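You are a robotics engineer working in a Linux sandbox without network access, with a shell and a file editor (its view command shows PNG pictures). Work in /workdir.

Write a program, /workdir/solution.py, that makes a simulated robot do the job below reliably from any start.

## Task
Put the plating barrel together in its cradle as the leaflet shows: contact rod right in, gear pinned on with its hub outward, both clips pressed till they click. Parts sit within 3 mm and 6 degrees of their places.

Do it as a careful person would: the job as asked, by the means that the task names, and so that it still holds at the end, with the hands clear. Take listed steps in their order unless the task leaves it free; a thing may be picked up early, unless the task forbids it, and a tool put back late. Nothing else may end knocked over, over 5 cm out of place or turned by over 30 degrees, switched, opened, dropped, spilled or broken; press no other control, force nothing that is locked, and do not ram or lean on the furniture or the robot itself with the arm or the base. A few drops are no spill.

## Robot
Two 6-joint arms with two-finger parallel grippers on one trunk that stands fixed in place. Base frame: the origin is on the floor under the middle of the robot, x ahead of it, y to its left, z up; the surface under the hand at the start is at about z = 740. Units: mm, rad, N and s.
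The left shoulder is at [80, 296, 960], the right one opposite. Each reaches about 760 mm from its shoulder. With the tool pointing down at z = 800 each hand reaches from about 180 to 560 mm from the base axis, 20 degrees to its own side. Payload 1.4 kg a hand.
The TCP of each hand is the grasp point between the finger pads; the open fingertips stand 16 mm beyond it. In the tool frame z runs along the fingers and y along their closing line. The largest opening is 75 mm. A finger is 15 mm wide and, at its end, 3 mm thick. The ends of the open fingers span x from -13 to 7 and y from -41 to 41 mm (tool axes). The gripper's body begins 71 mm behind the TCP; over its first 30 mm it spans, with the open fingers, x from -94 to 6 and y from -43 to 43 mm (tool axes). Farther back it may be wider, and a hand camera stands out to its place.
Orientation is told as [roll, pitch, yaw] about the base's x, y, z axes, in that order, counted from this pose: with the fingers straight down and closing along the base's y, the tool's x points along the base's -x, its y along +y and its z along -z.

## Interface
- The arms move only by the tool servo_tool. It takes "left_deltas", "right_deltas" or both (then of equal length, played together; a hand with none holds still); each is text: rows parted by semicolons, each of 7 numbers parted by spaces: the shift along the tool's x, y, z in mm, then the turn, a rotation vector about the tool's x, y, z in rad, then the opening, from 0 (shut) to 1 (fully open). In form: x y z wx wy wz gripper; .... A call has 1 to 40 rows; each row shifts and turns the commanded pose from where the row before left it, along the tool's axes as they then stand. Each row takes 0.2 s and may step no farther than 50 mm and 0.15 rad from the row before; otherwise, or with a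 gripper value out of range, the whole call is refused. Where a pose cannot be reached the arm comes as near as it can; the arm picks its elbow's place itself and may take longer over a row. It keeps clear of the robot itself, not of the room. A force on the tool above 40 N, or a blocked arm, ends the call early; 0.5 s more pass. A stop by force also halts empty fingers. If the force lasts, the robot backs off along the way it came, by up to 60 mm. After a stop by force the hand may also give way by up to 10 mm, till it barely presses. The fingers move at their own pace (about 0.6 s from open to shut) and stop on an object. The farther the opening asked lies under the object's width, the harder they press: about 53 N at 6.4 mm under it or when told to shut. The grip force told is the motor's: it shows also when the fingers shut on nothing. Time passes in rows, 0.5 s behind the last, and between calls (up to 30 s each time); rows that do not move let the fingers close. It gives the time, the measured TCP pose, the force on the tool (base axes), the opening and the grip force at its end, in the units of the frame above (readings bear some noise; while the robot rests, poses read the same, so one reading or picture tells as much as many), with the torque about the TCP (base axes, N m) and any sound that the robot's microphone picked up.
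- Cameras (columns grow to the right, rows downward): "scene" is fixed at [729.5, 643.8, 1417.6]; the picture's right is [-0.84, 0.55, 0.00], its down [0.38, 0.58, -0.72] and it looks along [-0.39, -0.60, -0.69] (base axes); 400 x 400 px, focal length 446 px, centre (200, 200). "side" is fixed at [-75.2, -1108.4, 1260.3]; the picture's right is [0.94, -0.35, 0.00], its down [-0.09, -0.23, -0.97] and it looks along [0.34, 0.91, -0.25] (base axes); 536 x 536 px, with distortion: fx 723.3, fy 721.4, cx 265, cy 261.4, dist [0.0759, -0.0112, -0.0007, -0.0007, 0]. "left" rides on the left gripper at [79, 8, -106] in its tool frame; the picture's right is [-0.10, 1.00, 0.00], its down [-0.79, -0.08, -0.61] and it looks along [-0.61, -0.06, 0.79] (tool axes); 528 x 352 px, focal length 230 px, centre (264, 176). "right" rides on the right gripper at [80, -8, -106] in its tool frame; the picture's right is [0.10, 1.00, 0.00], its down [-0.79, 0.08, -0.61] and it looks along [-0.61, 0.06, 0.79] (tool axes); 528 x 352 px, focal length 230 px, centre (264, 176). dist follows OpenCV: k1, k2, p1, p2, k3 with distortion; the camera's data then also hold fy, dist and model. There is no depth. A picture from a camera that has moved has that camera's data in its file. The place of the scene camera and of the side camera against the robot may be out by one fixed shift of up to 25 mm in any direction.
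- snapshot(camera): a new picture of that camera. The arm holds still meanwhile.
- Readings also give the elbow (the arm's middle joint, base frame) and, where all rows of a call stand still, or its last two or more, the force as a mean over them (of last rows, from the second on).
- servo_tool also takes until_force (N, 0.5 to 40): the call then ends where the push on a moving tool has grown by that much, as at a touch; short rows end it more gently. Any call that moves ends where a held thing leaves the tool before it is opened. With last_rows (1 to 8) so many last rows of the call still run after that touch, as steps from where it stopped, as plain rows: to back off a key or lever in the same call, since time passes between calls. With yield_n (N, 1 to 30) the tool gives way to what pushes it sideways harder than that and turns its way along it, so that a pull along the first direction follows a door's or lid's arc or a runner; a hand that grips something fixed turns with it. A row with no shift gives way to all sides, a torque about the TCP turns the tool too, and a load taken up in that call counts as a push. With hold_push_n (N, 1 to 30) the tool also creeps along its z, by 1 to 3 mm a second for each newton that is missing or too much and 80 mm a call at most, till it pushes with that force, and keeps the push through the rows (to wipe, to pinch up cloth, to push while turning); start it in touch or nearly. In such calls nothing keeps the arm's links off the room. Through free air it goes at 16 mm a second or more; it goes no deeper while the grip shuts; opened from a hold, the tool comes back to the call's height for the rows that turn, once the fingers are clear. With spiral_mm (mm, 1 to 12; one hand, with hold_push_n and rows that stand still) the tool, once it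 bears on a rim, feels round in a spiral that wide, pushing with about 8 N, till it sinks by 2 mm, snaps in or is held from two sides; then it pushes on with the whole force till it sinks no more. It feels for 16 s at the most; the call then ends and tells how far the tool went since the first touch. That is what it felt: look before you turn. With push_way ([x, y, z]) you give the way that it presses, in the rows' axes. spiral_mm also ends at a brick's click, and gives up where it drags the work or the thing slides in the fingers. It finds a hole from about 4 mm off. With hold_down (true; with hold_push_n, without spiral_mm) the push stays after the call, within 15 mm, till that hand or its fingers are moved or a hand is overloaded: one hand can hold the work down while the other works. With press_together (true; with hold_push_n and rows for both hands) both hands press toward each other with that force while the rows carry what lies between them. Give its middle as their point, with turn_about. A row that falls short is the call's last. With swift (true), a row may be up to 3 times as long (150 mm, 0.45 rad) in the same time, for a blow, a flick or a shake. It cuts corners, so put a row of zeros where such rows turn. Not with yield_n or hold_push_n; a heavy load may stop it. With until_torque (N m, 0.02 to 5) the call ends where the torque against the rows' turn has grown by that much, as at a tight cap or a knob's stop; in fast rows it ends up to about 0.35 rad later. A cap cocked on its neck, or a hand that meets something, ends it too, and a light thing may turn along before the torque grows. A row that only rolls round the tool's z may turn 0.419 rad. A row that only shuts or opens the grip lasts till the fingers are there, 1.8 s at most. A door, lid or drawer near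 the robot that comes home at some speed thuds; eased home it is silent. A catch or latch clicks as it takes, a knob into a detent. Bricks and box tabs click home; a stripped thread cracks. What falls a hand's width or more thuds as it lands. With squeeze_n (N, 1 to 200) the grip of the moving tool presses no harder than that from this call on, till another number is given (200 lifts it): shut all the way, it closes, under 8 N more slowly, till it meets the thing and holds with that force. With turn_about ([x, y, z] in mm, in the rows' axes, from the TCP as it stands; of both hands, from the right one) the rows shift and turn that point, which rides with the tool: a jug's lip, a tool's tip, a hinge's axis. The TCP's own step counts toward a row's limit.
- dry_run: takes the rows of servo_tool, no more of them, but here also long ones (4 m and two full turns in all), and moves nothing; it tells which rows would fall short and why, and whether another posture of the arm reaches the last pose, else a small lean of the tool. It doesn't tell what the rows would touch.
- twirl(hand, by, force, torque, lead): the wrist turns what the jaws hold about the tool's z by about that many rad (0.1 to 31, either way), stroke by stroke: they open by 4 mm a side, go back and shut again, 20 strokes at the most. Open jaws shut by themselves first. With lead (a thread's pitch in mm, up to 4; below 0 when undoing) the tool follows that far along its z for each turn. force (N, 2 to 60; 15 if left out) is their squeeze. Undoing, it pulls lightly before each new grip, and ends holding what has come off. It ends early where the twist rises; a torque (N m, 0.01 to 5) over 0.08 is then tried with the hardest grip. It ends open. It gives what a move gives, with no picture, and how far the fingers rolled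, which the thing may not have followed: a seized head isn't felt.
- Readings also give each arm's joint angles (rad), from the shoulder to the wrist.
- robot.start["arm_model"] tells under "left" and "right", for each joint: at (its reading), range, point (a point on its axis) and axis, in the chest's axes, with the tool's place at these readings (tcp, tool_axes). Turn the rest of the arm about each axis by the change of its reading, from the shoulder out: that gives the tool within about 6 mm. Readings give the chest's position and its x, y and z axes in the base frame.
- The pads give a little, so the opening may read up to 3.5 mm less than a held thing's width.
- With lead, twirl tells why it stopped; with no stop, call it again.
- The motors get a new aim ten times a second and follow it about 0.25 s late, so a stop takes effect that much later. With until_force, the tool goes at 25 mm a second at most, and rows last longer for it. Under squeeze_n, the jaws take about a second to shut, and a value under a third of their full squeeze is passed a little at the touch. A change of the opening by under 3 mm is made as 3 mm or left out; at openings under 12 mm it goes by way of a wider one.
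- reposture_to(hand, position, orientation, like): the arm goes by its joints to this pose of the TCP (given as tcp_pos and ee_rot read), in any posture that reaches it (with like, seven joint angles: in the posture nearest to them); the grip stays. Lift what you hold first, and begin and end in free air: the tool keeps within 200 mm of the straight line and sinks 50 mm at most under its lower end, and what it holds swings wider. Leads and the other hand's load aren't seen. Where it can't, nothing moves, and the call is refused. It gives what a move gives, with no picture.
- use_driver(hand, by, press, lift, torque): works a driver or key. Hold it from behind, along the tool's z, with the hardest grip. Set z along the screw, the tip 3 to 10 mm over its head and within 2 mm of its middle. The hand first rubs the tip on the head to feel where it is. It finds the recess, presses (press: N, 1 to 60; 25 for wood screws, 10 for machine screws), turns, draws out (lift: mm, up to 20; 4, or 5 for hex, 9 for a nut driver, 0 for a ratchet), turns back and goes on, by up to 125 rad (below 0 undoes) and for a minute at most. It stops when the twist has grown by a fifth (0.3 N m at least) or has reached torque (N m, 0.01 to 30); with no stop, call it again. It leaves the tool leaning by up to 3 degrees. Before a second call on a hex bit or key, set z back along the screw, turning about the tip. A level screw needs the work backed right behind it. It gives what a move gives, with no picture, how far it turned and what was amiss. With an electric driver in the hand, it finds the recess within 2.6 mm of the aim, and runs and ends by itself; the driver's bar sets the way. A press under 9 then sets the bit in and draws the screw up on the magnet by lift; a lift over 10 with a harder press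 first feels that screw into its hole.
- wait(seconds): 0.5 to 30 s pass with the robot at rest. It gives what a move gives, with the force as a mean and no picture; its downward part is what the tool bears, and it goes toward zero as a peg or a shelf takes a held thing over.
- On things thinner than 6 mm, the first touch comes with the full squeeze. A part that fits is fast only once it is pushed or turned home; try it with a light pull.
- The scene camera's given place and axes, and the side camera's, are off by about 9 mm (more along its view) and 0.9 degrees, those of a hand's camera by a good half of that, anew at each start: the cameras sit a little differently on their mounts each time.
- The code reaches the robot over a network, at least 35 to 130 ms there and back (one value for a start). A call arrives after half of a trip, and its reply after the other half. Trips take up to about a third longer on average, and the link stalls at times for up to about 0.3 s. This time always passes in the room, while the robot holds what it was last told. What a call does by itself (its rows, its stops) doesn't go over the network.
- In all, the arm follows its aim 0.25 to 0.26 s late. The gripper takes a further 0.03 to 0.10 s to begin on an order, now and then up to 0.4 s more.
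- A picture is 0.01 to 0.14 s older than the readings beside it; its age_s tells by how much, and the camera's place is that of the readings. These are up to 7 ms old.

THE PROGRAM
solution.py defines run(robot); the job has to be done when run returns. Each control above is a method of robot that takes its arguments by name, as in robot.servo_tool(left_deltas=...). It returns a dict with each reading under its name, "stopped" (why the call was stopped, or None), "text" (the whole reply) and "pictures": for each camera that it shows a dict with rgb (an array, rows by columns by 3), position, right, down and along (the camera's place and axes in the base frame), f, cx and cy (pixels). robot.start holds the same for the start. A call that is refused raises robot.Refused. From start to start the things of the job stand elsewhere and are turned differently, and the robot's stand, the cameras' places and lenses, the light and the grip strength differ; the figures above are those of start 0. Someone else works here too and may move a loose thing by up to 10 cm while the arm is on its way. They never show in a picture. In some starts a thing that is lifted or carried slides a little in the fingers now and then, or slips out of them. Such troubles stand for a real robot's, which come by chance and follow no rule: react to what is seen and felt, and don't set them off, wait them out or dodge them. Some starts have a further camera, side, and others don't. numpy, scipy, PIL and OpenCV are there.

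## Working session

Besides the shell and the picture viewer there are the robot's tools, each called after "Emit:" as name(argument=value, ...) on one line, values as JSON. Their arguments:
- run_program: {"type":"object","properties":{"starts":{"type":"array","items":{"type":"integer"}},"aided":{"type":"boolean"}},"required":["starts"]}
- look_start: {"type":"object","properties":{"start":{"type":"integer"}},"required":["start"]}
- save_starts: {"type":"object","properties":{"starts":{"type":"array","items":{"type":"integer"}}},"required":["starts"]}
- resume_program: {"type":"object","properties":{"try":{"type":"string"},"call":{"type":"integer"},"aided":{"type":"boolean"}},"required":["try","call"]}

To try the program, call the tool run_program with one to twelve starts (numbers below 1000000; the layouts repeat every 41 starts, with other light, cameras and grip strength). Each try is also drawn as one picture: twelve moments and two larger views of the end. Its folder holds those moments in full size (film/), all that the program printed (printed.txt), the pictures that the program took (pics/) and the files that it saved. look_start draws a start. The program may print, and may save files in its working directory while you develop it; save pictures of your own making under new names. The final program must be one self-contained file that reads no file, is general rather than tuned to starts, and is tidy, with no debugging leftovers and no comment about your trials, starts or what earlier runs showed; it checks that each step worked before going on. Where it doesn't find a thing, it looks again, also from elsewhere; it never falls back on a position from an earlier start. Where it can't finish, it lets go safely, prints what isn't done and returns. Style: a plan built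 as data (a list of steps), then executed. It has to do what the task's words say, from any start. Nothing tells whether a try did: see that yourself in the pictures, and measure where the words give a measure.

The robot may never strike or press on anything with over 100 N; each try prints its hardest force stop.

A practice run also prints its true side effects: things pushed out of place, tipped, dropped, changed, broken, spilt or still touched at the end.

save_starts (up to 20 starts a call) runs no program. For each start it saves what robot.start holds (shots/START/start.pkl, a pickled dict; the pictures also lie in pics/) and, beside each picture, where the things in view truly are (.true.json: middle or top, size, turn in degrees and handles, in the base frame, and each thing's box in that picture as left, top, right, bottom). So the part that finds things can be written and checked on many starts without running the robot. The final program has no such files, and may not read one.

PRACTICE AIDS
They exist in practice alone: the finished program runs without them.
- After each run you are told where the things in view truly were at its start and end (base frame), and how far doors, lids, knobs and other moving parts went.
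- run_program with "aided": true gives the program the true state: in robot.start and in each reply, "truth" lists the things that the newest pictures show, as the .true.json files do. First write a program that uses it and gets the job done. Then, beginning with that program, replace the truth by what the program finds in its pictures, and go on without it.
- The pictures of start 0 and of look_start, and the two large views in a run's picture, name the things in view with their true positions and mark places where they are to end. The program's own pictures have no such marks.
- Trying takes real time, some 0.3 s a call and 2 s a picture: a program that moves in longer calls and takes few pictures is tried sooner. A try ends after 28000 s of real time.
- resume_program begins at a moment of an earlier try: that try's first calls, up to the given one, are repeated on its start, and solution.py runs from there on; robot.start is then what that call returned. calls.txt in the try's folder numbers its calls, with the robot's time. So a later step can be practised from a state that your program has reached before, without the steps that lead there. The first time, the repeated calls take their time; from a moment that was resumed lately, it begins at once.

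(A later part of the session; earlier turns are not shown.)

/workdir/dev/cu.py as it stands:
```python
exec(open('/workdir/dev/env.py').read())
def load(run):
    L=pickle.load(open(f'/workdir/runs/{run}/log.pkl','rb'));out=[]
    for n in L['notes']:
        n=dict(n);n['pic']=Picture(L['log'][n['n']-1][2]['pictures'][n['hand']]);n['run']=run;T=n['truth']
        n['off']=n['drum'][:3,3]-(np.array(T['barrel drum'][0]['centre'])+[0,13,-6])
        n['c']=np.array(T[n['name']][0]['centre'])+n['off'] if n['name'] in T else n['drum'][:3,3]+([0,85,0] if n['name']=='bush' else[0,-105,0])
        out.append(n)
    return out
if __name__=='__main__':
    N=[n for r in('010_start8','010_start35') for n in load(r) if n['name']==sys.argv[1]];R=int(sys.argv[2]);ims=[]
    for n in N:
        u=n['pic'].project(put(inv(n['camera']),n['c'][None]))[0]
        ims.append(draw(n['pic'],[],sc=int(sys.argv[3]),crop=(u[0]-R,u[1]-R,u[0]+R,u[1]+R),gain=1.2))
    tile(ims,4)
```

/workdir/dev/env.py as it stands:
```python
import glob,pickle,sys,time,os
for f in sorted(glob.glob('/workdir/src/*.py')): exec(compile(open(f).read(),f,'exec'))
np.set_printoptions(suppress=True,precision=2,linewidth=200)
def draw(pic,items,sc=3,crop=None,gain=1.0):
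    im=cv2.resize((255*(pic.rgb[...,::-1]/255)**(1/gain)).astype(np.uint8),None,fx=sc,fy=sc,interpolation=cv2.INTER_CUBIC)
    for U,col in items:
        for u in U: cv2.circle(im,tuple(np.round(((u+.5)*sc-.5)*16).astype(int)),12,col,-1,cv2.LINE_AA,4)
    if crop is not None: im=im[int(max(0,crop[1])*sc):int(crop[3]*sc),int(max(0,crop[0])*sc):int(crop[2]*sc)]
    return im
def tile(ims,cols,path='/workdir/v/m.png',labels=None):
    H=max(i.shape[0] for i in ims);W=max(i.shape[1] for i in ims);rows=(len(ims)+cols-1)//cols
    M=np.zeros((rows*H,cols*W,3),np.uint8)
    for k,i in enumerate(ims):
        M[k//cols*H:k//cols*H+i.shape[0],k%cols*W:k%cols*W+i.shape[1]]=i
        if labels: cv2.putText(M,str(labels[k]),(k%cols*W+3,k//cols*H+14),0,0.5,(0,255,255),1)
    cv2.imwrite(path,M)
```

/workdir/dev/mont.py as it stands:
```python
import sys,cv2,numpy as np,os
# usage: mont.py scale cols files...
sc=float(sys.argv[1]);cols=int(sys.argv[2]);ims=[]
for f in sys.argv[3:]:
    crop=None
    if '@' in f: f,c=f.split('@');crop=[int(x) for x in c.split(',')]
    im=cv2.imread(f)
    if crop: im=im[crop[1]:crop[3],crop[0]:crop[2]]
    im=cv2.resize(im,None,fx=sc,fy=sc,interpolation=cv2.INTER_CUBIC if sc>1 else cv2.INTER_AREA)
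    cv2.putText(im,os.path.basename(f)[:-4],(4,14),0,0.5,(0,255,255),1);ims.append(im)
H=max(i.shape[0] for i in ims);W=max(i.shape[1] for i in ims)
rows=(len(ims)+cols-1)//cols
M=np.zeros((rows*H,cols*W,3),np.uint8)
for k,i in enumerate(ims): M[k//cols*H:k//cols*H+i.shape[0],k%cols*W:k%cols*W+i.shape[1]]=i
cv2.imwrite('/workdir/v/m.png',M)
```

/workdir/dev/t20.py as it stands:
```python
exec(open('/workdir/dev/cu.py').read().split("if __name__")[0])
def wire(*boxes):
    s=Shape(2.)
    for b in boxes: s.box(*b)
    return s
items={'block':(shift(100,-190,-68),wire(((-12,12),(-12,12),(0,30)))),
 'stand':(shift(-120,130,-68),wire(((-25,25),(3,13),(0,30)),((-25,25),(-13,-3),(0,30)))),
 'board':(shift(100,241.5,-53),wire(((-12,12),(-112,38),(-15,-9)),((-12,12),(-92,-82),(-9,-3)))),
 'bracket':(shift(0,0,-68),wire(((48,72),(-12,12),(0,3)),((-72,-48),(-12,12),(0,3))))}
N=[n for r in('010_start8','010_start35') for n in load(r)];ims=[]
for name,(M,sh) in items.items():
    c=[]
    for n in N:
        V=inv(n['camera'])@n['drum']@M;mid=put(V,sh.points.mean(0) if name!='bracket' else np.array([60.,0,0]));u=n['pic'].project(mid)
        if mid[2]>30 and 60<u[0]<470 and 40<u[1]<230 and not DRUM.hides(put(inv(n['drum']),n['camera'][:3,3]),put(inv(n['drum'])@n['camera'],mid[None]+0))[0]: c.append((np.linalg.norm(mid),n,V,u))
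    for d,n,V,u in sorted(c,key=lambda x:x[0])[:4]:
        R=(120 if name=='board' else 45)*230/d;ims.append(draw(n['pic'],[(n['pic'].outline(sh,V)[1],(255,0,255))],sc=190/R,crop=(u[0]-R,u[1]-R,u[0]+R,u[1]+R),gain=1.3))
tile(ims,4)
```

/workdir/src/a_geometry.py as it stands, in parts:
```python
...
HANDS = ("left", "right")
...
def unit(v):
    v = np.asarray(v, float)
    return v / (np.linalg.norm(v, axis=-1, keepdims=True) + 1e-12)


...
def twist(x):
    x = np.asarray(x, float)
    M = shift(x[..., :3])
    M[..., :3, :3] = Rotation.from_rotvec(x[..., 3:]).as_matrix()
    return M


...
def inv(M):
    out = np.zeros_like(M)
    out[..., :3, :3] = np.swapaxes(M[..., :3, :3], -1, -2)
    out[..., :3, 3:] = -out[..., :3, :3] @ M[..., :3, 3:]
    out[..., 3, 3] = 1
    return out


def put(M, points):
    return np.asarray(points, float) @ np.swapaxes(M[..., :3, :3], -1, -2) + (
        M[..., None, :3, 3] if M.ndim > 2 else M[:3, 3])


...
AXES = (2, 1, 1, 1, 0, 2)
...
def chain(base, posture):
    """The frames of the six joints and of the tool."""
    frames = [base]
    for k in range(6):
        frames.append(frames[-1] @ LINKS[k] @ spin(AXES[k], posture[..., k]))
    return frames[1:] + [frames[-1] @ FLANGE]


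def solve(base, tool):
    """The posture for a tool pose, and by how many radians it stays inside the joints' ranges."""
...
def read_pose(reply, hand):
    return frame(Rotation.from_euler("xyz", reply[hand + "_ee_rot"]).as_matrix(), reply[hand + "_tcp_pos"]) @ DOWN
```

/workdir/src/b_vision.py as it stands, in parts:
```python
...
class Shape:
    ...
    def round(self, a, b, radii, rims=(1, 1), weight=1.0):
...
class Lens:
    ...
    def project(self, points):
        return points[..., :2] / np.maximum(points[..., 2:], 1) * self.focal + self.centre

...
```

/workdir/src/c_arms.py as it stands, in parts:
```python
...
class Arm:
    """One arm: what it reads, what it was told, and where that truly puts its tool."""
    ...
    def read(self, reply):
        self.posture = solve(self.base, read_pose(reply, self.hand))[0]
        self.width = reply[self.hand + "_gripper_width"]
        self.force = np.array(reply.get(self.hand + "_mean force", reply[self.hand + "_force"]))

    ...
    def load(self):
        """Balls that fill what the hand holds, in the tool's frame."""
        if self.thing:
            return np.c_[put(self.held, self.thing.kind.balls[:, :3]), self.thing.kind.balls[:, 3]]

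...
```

View /workdir/v/a.png

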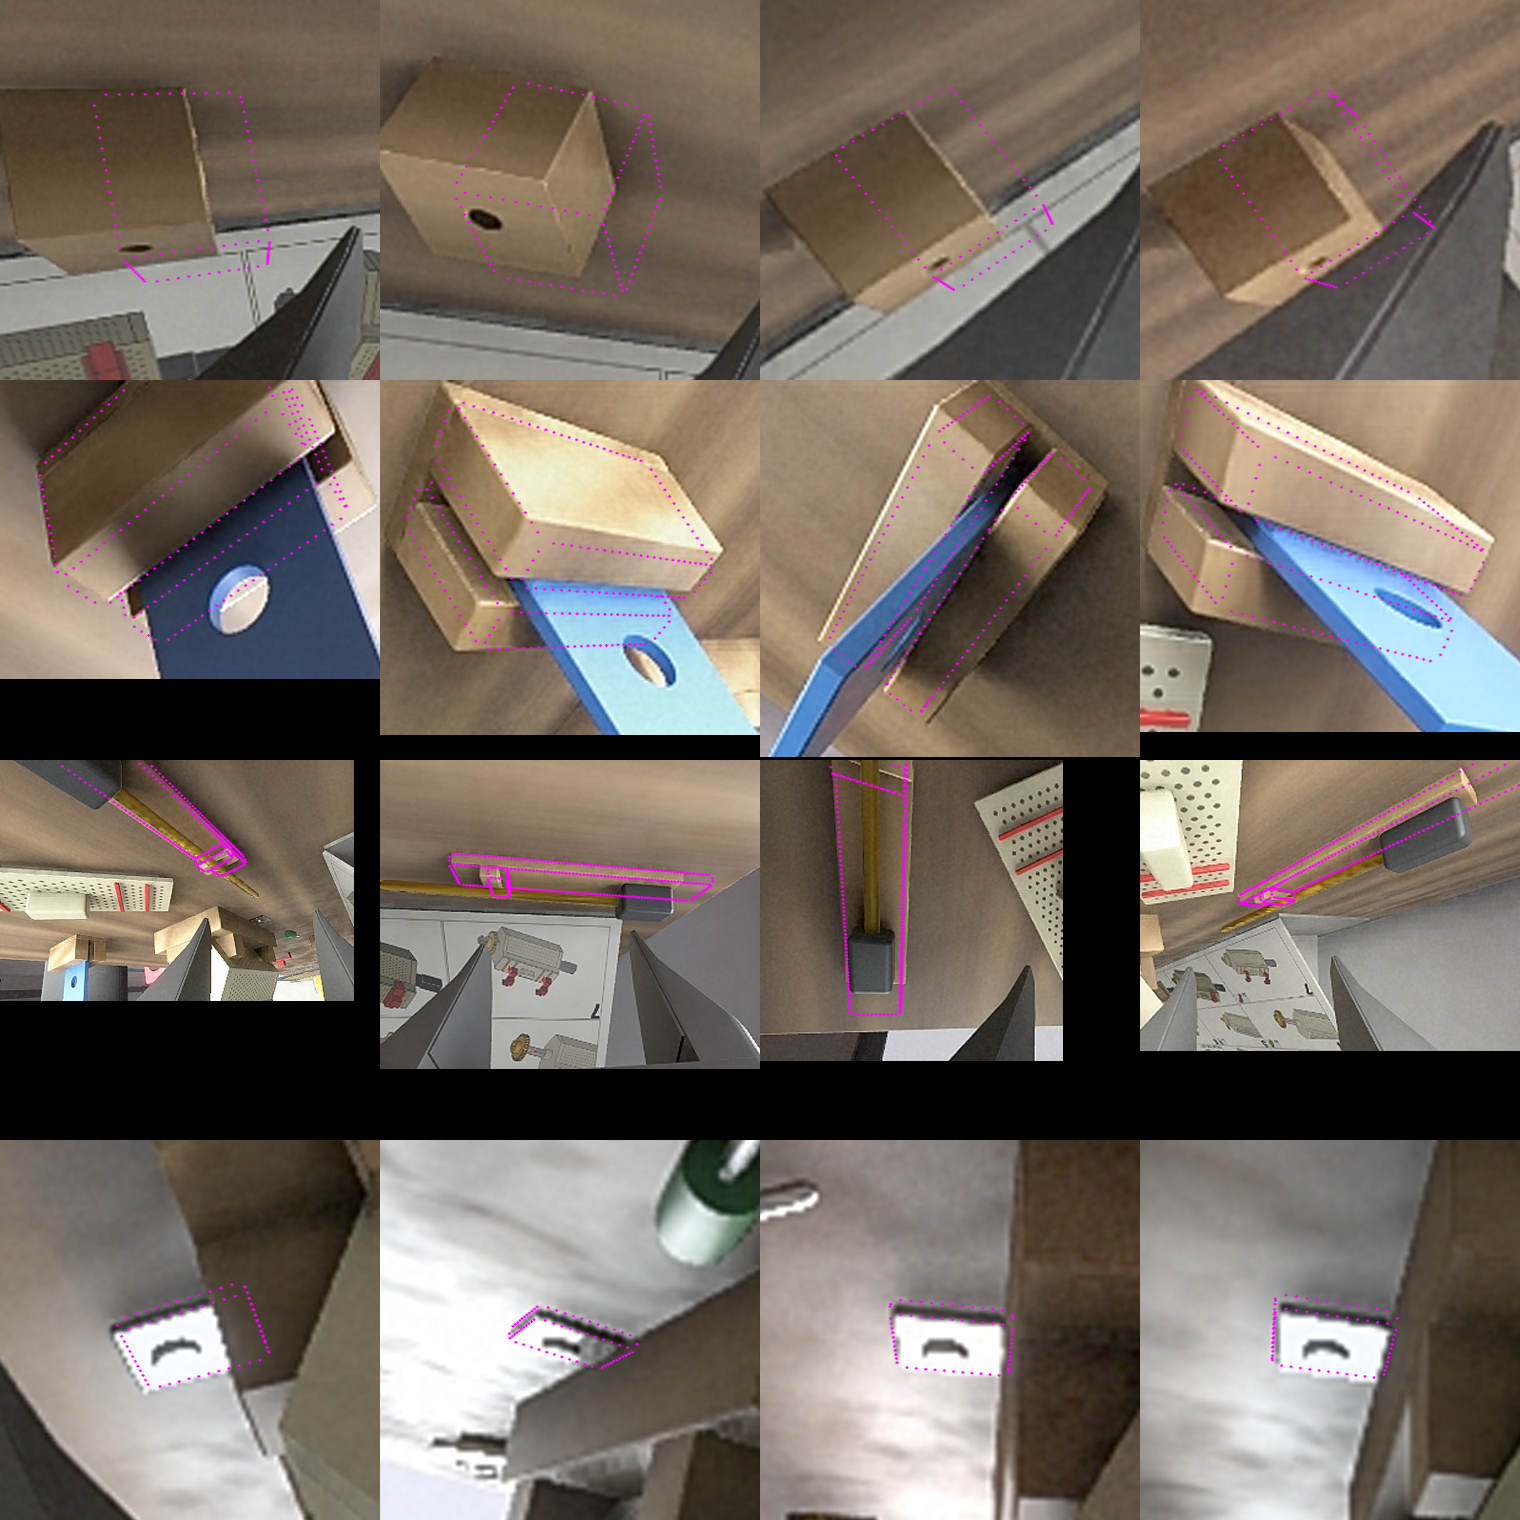

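```bash
cd /workdir && sed -i "s/shift(100,-190,-68),wire(((-12,12),(-12,12),(0,30)))/shift(100,-200,-68),wire(((-15,15),(-15,15),(0,26)))/" dev/t20.py && cat >> dev/t20.py <<'E'
ims=ims[:4];c=[]
sh=wire(((-20.2,20.2),(-1.7,1.7),(-37.4,43.4)))
for n in N:
    V=inv(n['camera'])@n['drum'];eye=inv(V)[:3,3];mid=put(V,np.array([0,0,40.]));u=n['pic'].project(mid)
    if mid[2]>30 and 40<u[0]<490 and 30<u[1]<300 and unit(eye-[0,0,40])[2]>.5: c.append((np.linalg.norm(mid),n,V,u))
print(len(c))
for r in('009_start8','009_start34','009_start35'):
    L=pickle.load(open(f'/workdir/runs/{r}/log.pkl','rb'));print([list(n) for n in L['notes']][:2],len(L['notes']))
tile(ims,4)
E
python dev/t20.py; python dev/mont.py 1 3 runs/009_start8/pics/0{02,05,07,10,12,16,19,23,26}_*.png 2>&1 | tail -1; ls runs/009_start8/pics/*.png | wc -l
```

```text
0
[] 0
[] 0
[] 0

4
```

View /workdir/v/m.png

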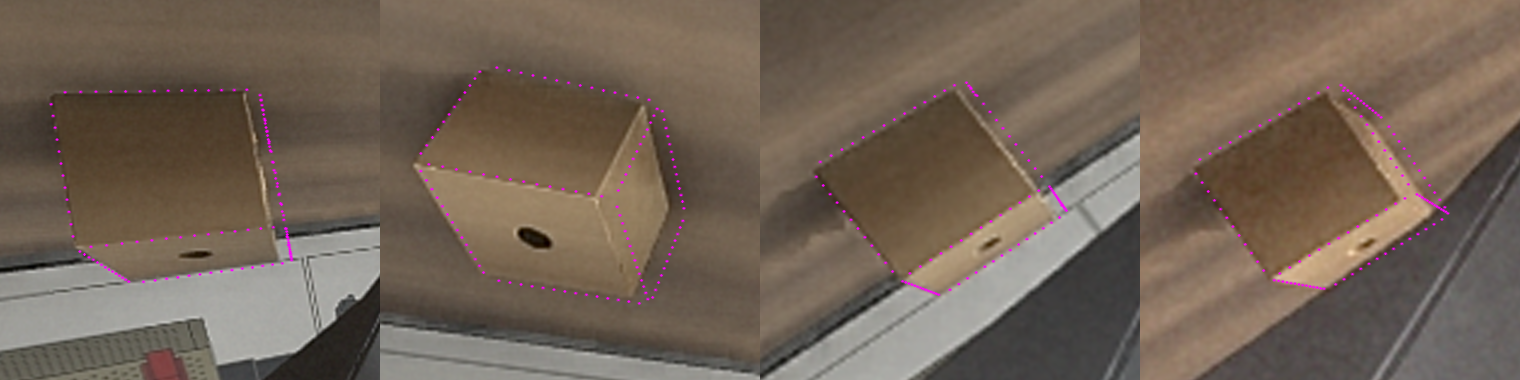

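```bash
cd /workdir && python dev/mont.py 2 4 $(for f in runs/010_start8/pics/0{05,07,10,12,16,19,26,28,31,34,37,40}_*.png; do echo $f@140,10,390,200; done)
```

```text
(no output)
```

View /workdir/v/m.png

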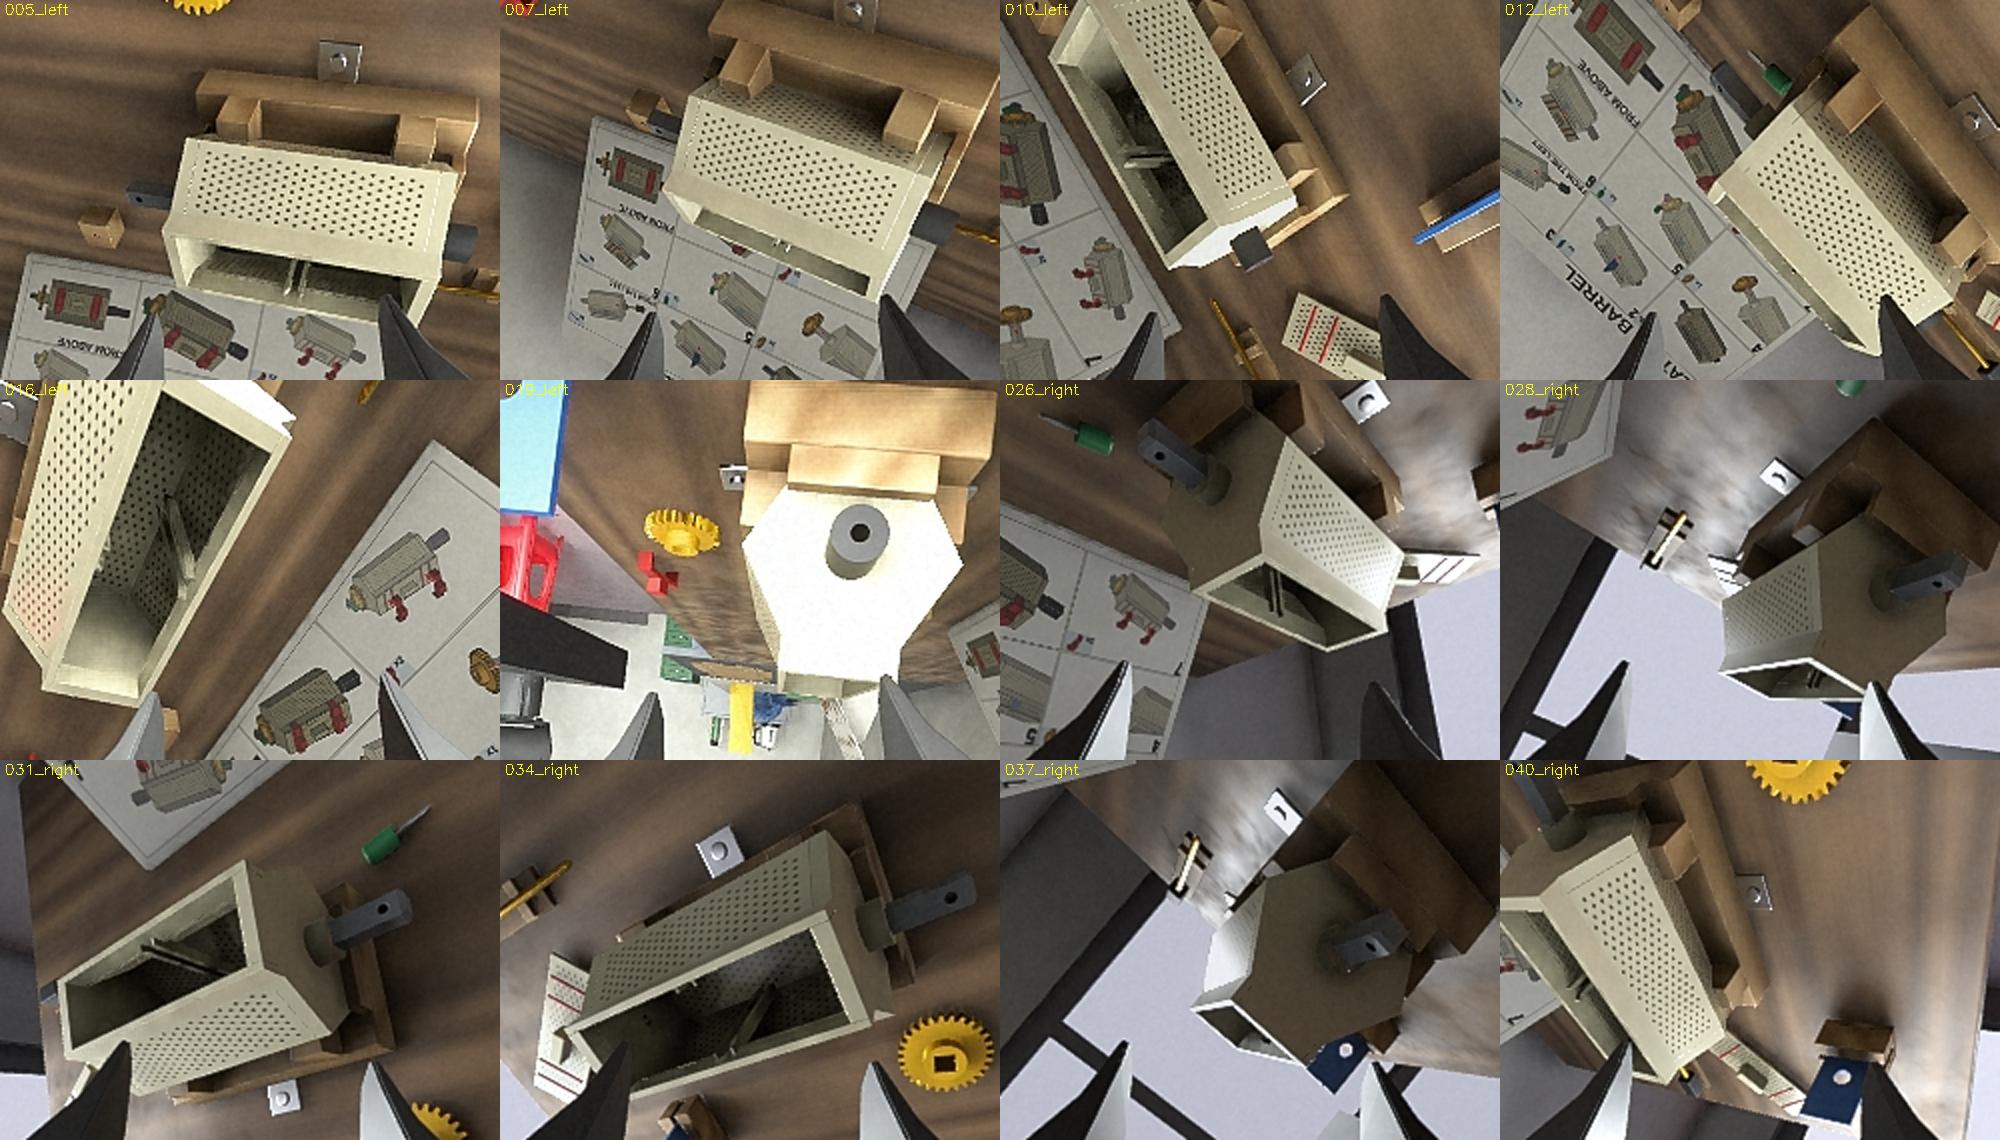

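```bash
cd /workdir && cat > dev/t21.py <<'E'
exec(open('/workdir/dev/env.py').read())
def jac(base,q):
    F=chain(base,q);p=F[-1][:3,3]
    return np.array([np.r_[np.cross(F[k][:3,AXES[k]],p-F[k][:3,3])/1000,F[k][:3,AXES[k]]] for k in range(6)])
for run in sys.argv[1:]:
    L=pickle.load(open(f'/workdir/runs/{run}/log.pkl','rb'))
    for h in HANDS:
        a=Arm(h,L['start']);cmd=read_pose(L['start'],h);E=[];T=[]
        for name,kw,r in L['log']:
            if name!='servo_tool': continue
            if r['stopped'] or 'out of reach' in r['text'] or 'hold_push_n' in kw: break
            if h+'_deltas' not in kw: continue
            for row in kw[h+'_deltas'].split(';'): cmd=cmd@twist(np.array(row.split()[:6],float))
            q=solve(a.base,read_pose(r,h))[0];E.append(solve(a.base,cmd)[0]-q)
            T.append(-jac(a.base,q)@np.r_[r.get(h+'_mean force',r[h+'_force']),r[h+'_torque']])
        E,T=np.array(E),np.array(T)
        if len(E)<8: continue
        K=[np.polyfit(E[:,k],T[:,k],1) for k in range(6)]
        print(run,h,len(E),'K',np.array(K)[:,0].round(0),'off',np.array(K)[:,1],'corr',np.array([np.corrcoef(E[:,k],T[:,k])[0,1] for k in range(6)]),'sdE',E.std(0)*1000,'sdT',T.std(0))
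print([k for k in r if k.startswith('left')]);print(r['text'])
E
python dev/t21.py 011_start8 011_start9 010_start8 010_start35 010_start9 008_start0 008_start22
```

```text
011_start8 left 47 K [-11.  11. -54. -14.   6.   4.] off [ 0.03 -0.12  0.01 -0.19  0.    0.01] corr [-0.13  0.07 -0.26 -0.1   0.64  0.37] sdE [2.01 4.44 5.98 7.71 7.39 8.47] sdT [0.17 0.67 1.24 1.07 0.07 0.1 ]
011_start8 right 56 K [-80.  23. -15.  -9.  -4.   4.] off [-0.18 -0.09 -0.15 -0.07 -0.02  0.01] corr [-0.15  0.22 -0.1  -0.11 -0.2   0.27] sdE [1.22 4.43 6.21 7.89 9.24 8.85] sdT [0.65 0.45 0.96 0.66 0.18 0.15]
011_start9 left 47 K [  73.   77. -116.   21.    9.    4.] off [-0.01 -0.07  0.21 -0.24 -0.    0.02] corr [ 0.41  0.66 -0.69  0.23  0.69  0.36] sdE [1.13 5.75 6.15 9.56 6.97 8.62] sdT [0.2  0.67 1.03 0.85 0.09 0.08]
011_start9 right 56 K [-60.  30.  -2. -15.  -8.   8.] off [ 0.07 -0.08  0.04  0.1   0.04 -0.01] corr [-0.13  0.31 -0.01 -0.19 -0.45  0.45] sdE [1.17 4.69 5.06 7.97 8.75 8.08] sdT [0.55 0.45 0.91 0.64 0.16 0.14]
010_start8 left 35 K [-27.  23.   7. -11.   1.   2.] off [0.02 0.17 0.32 0.05 0.05 0.02] corr [-0.22  0.29  0.08 -0.15  0.08  0.24] sdE [ 2.6   6.23  8.31  8.87  9.35 11.45] sdT [0.31 0.5  0.78 0.64 0.13 0.11]
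010_start8 right 82 K [ -4. 106.  20. -22.  -4.   4.] off [-0.   -0.02  0.11 -0.13  0.01  0.03] corr [-0.02  0.55  0.12 -0.33 -0.18  0.3 ] sdE [ 2.13  5.84  6.36  9.9   9.65 10.39] sdT [0.47 1.13 1.06 0.65 0.19 0.12]
010_start35 left 32 K [  5. -19.  40. -23.   1.   6.] off [-0.08  0.26  0.05 -0.14 -0.02  0.02] corr [ 0.05 -0.22  0.42 -0.42  0.1   0.73] sdE [ 2.5   5.38  7.75 10.16 12.08 13.55] sdT [0.28 0.49 0.73 0.54 0.16 0.1 ]
010_start35 right 83 K [ 55.  36.  56. -23.  -3.   5.] off [-0.04  0.17 -0.07 -0.11  0.02  0.  ] corr [ 0.23  0.25  0.33 -0.35 -0.18  0.48] sdE [ 2.1   5.19  5.77 10.44  9.76 11.71] sdT [0.51 0.75 0.97 0.68 0.18 0.12]
010_start9 left 31 K [-26.  -1.  42. -47.   3.   3.] off [ 0.03  0.28  0.03 -0.45  0.02  0.01] corr [-0.11 -0.01  0.34 -0.54  0.22  0.24] sdE [ 1.48  6.45  8.37 10.46 11.   12.78] sdT [0.34 0.57 1.04 0.91 0.13 0.16]
010_start9 right 73 K [ 69. -17.  45. -35.   1.  12.] off [-0.07  0.19  0.46  0.03 -0.    0.  ] corr [ 0.1  -0.15  0.33 -0.37  0.04  0.44] sdE [ 1.21  5.57  8.37 10.28  8.93  7.42] sdT [0.81 0.66 1.13 0.98 0.21 0.2 ]Traceback (most recent call last):
  File "/workdir/dev/t21.py", line 9, in <module>
    for name,kw,r in L['log']:
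        ^^^^^^^^^
ValueError: too many values to unpack (expected 3)
```

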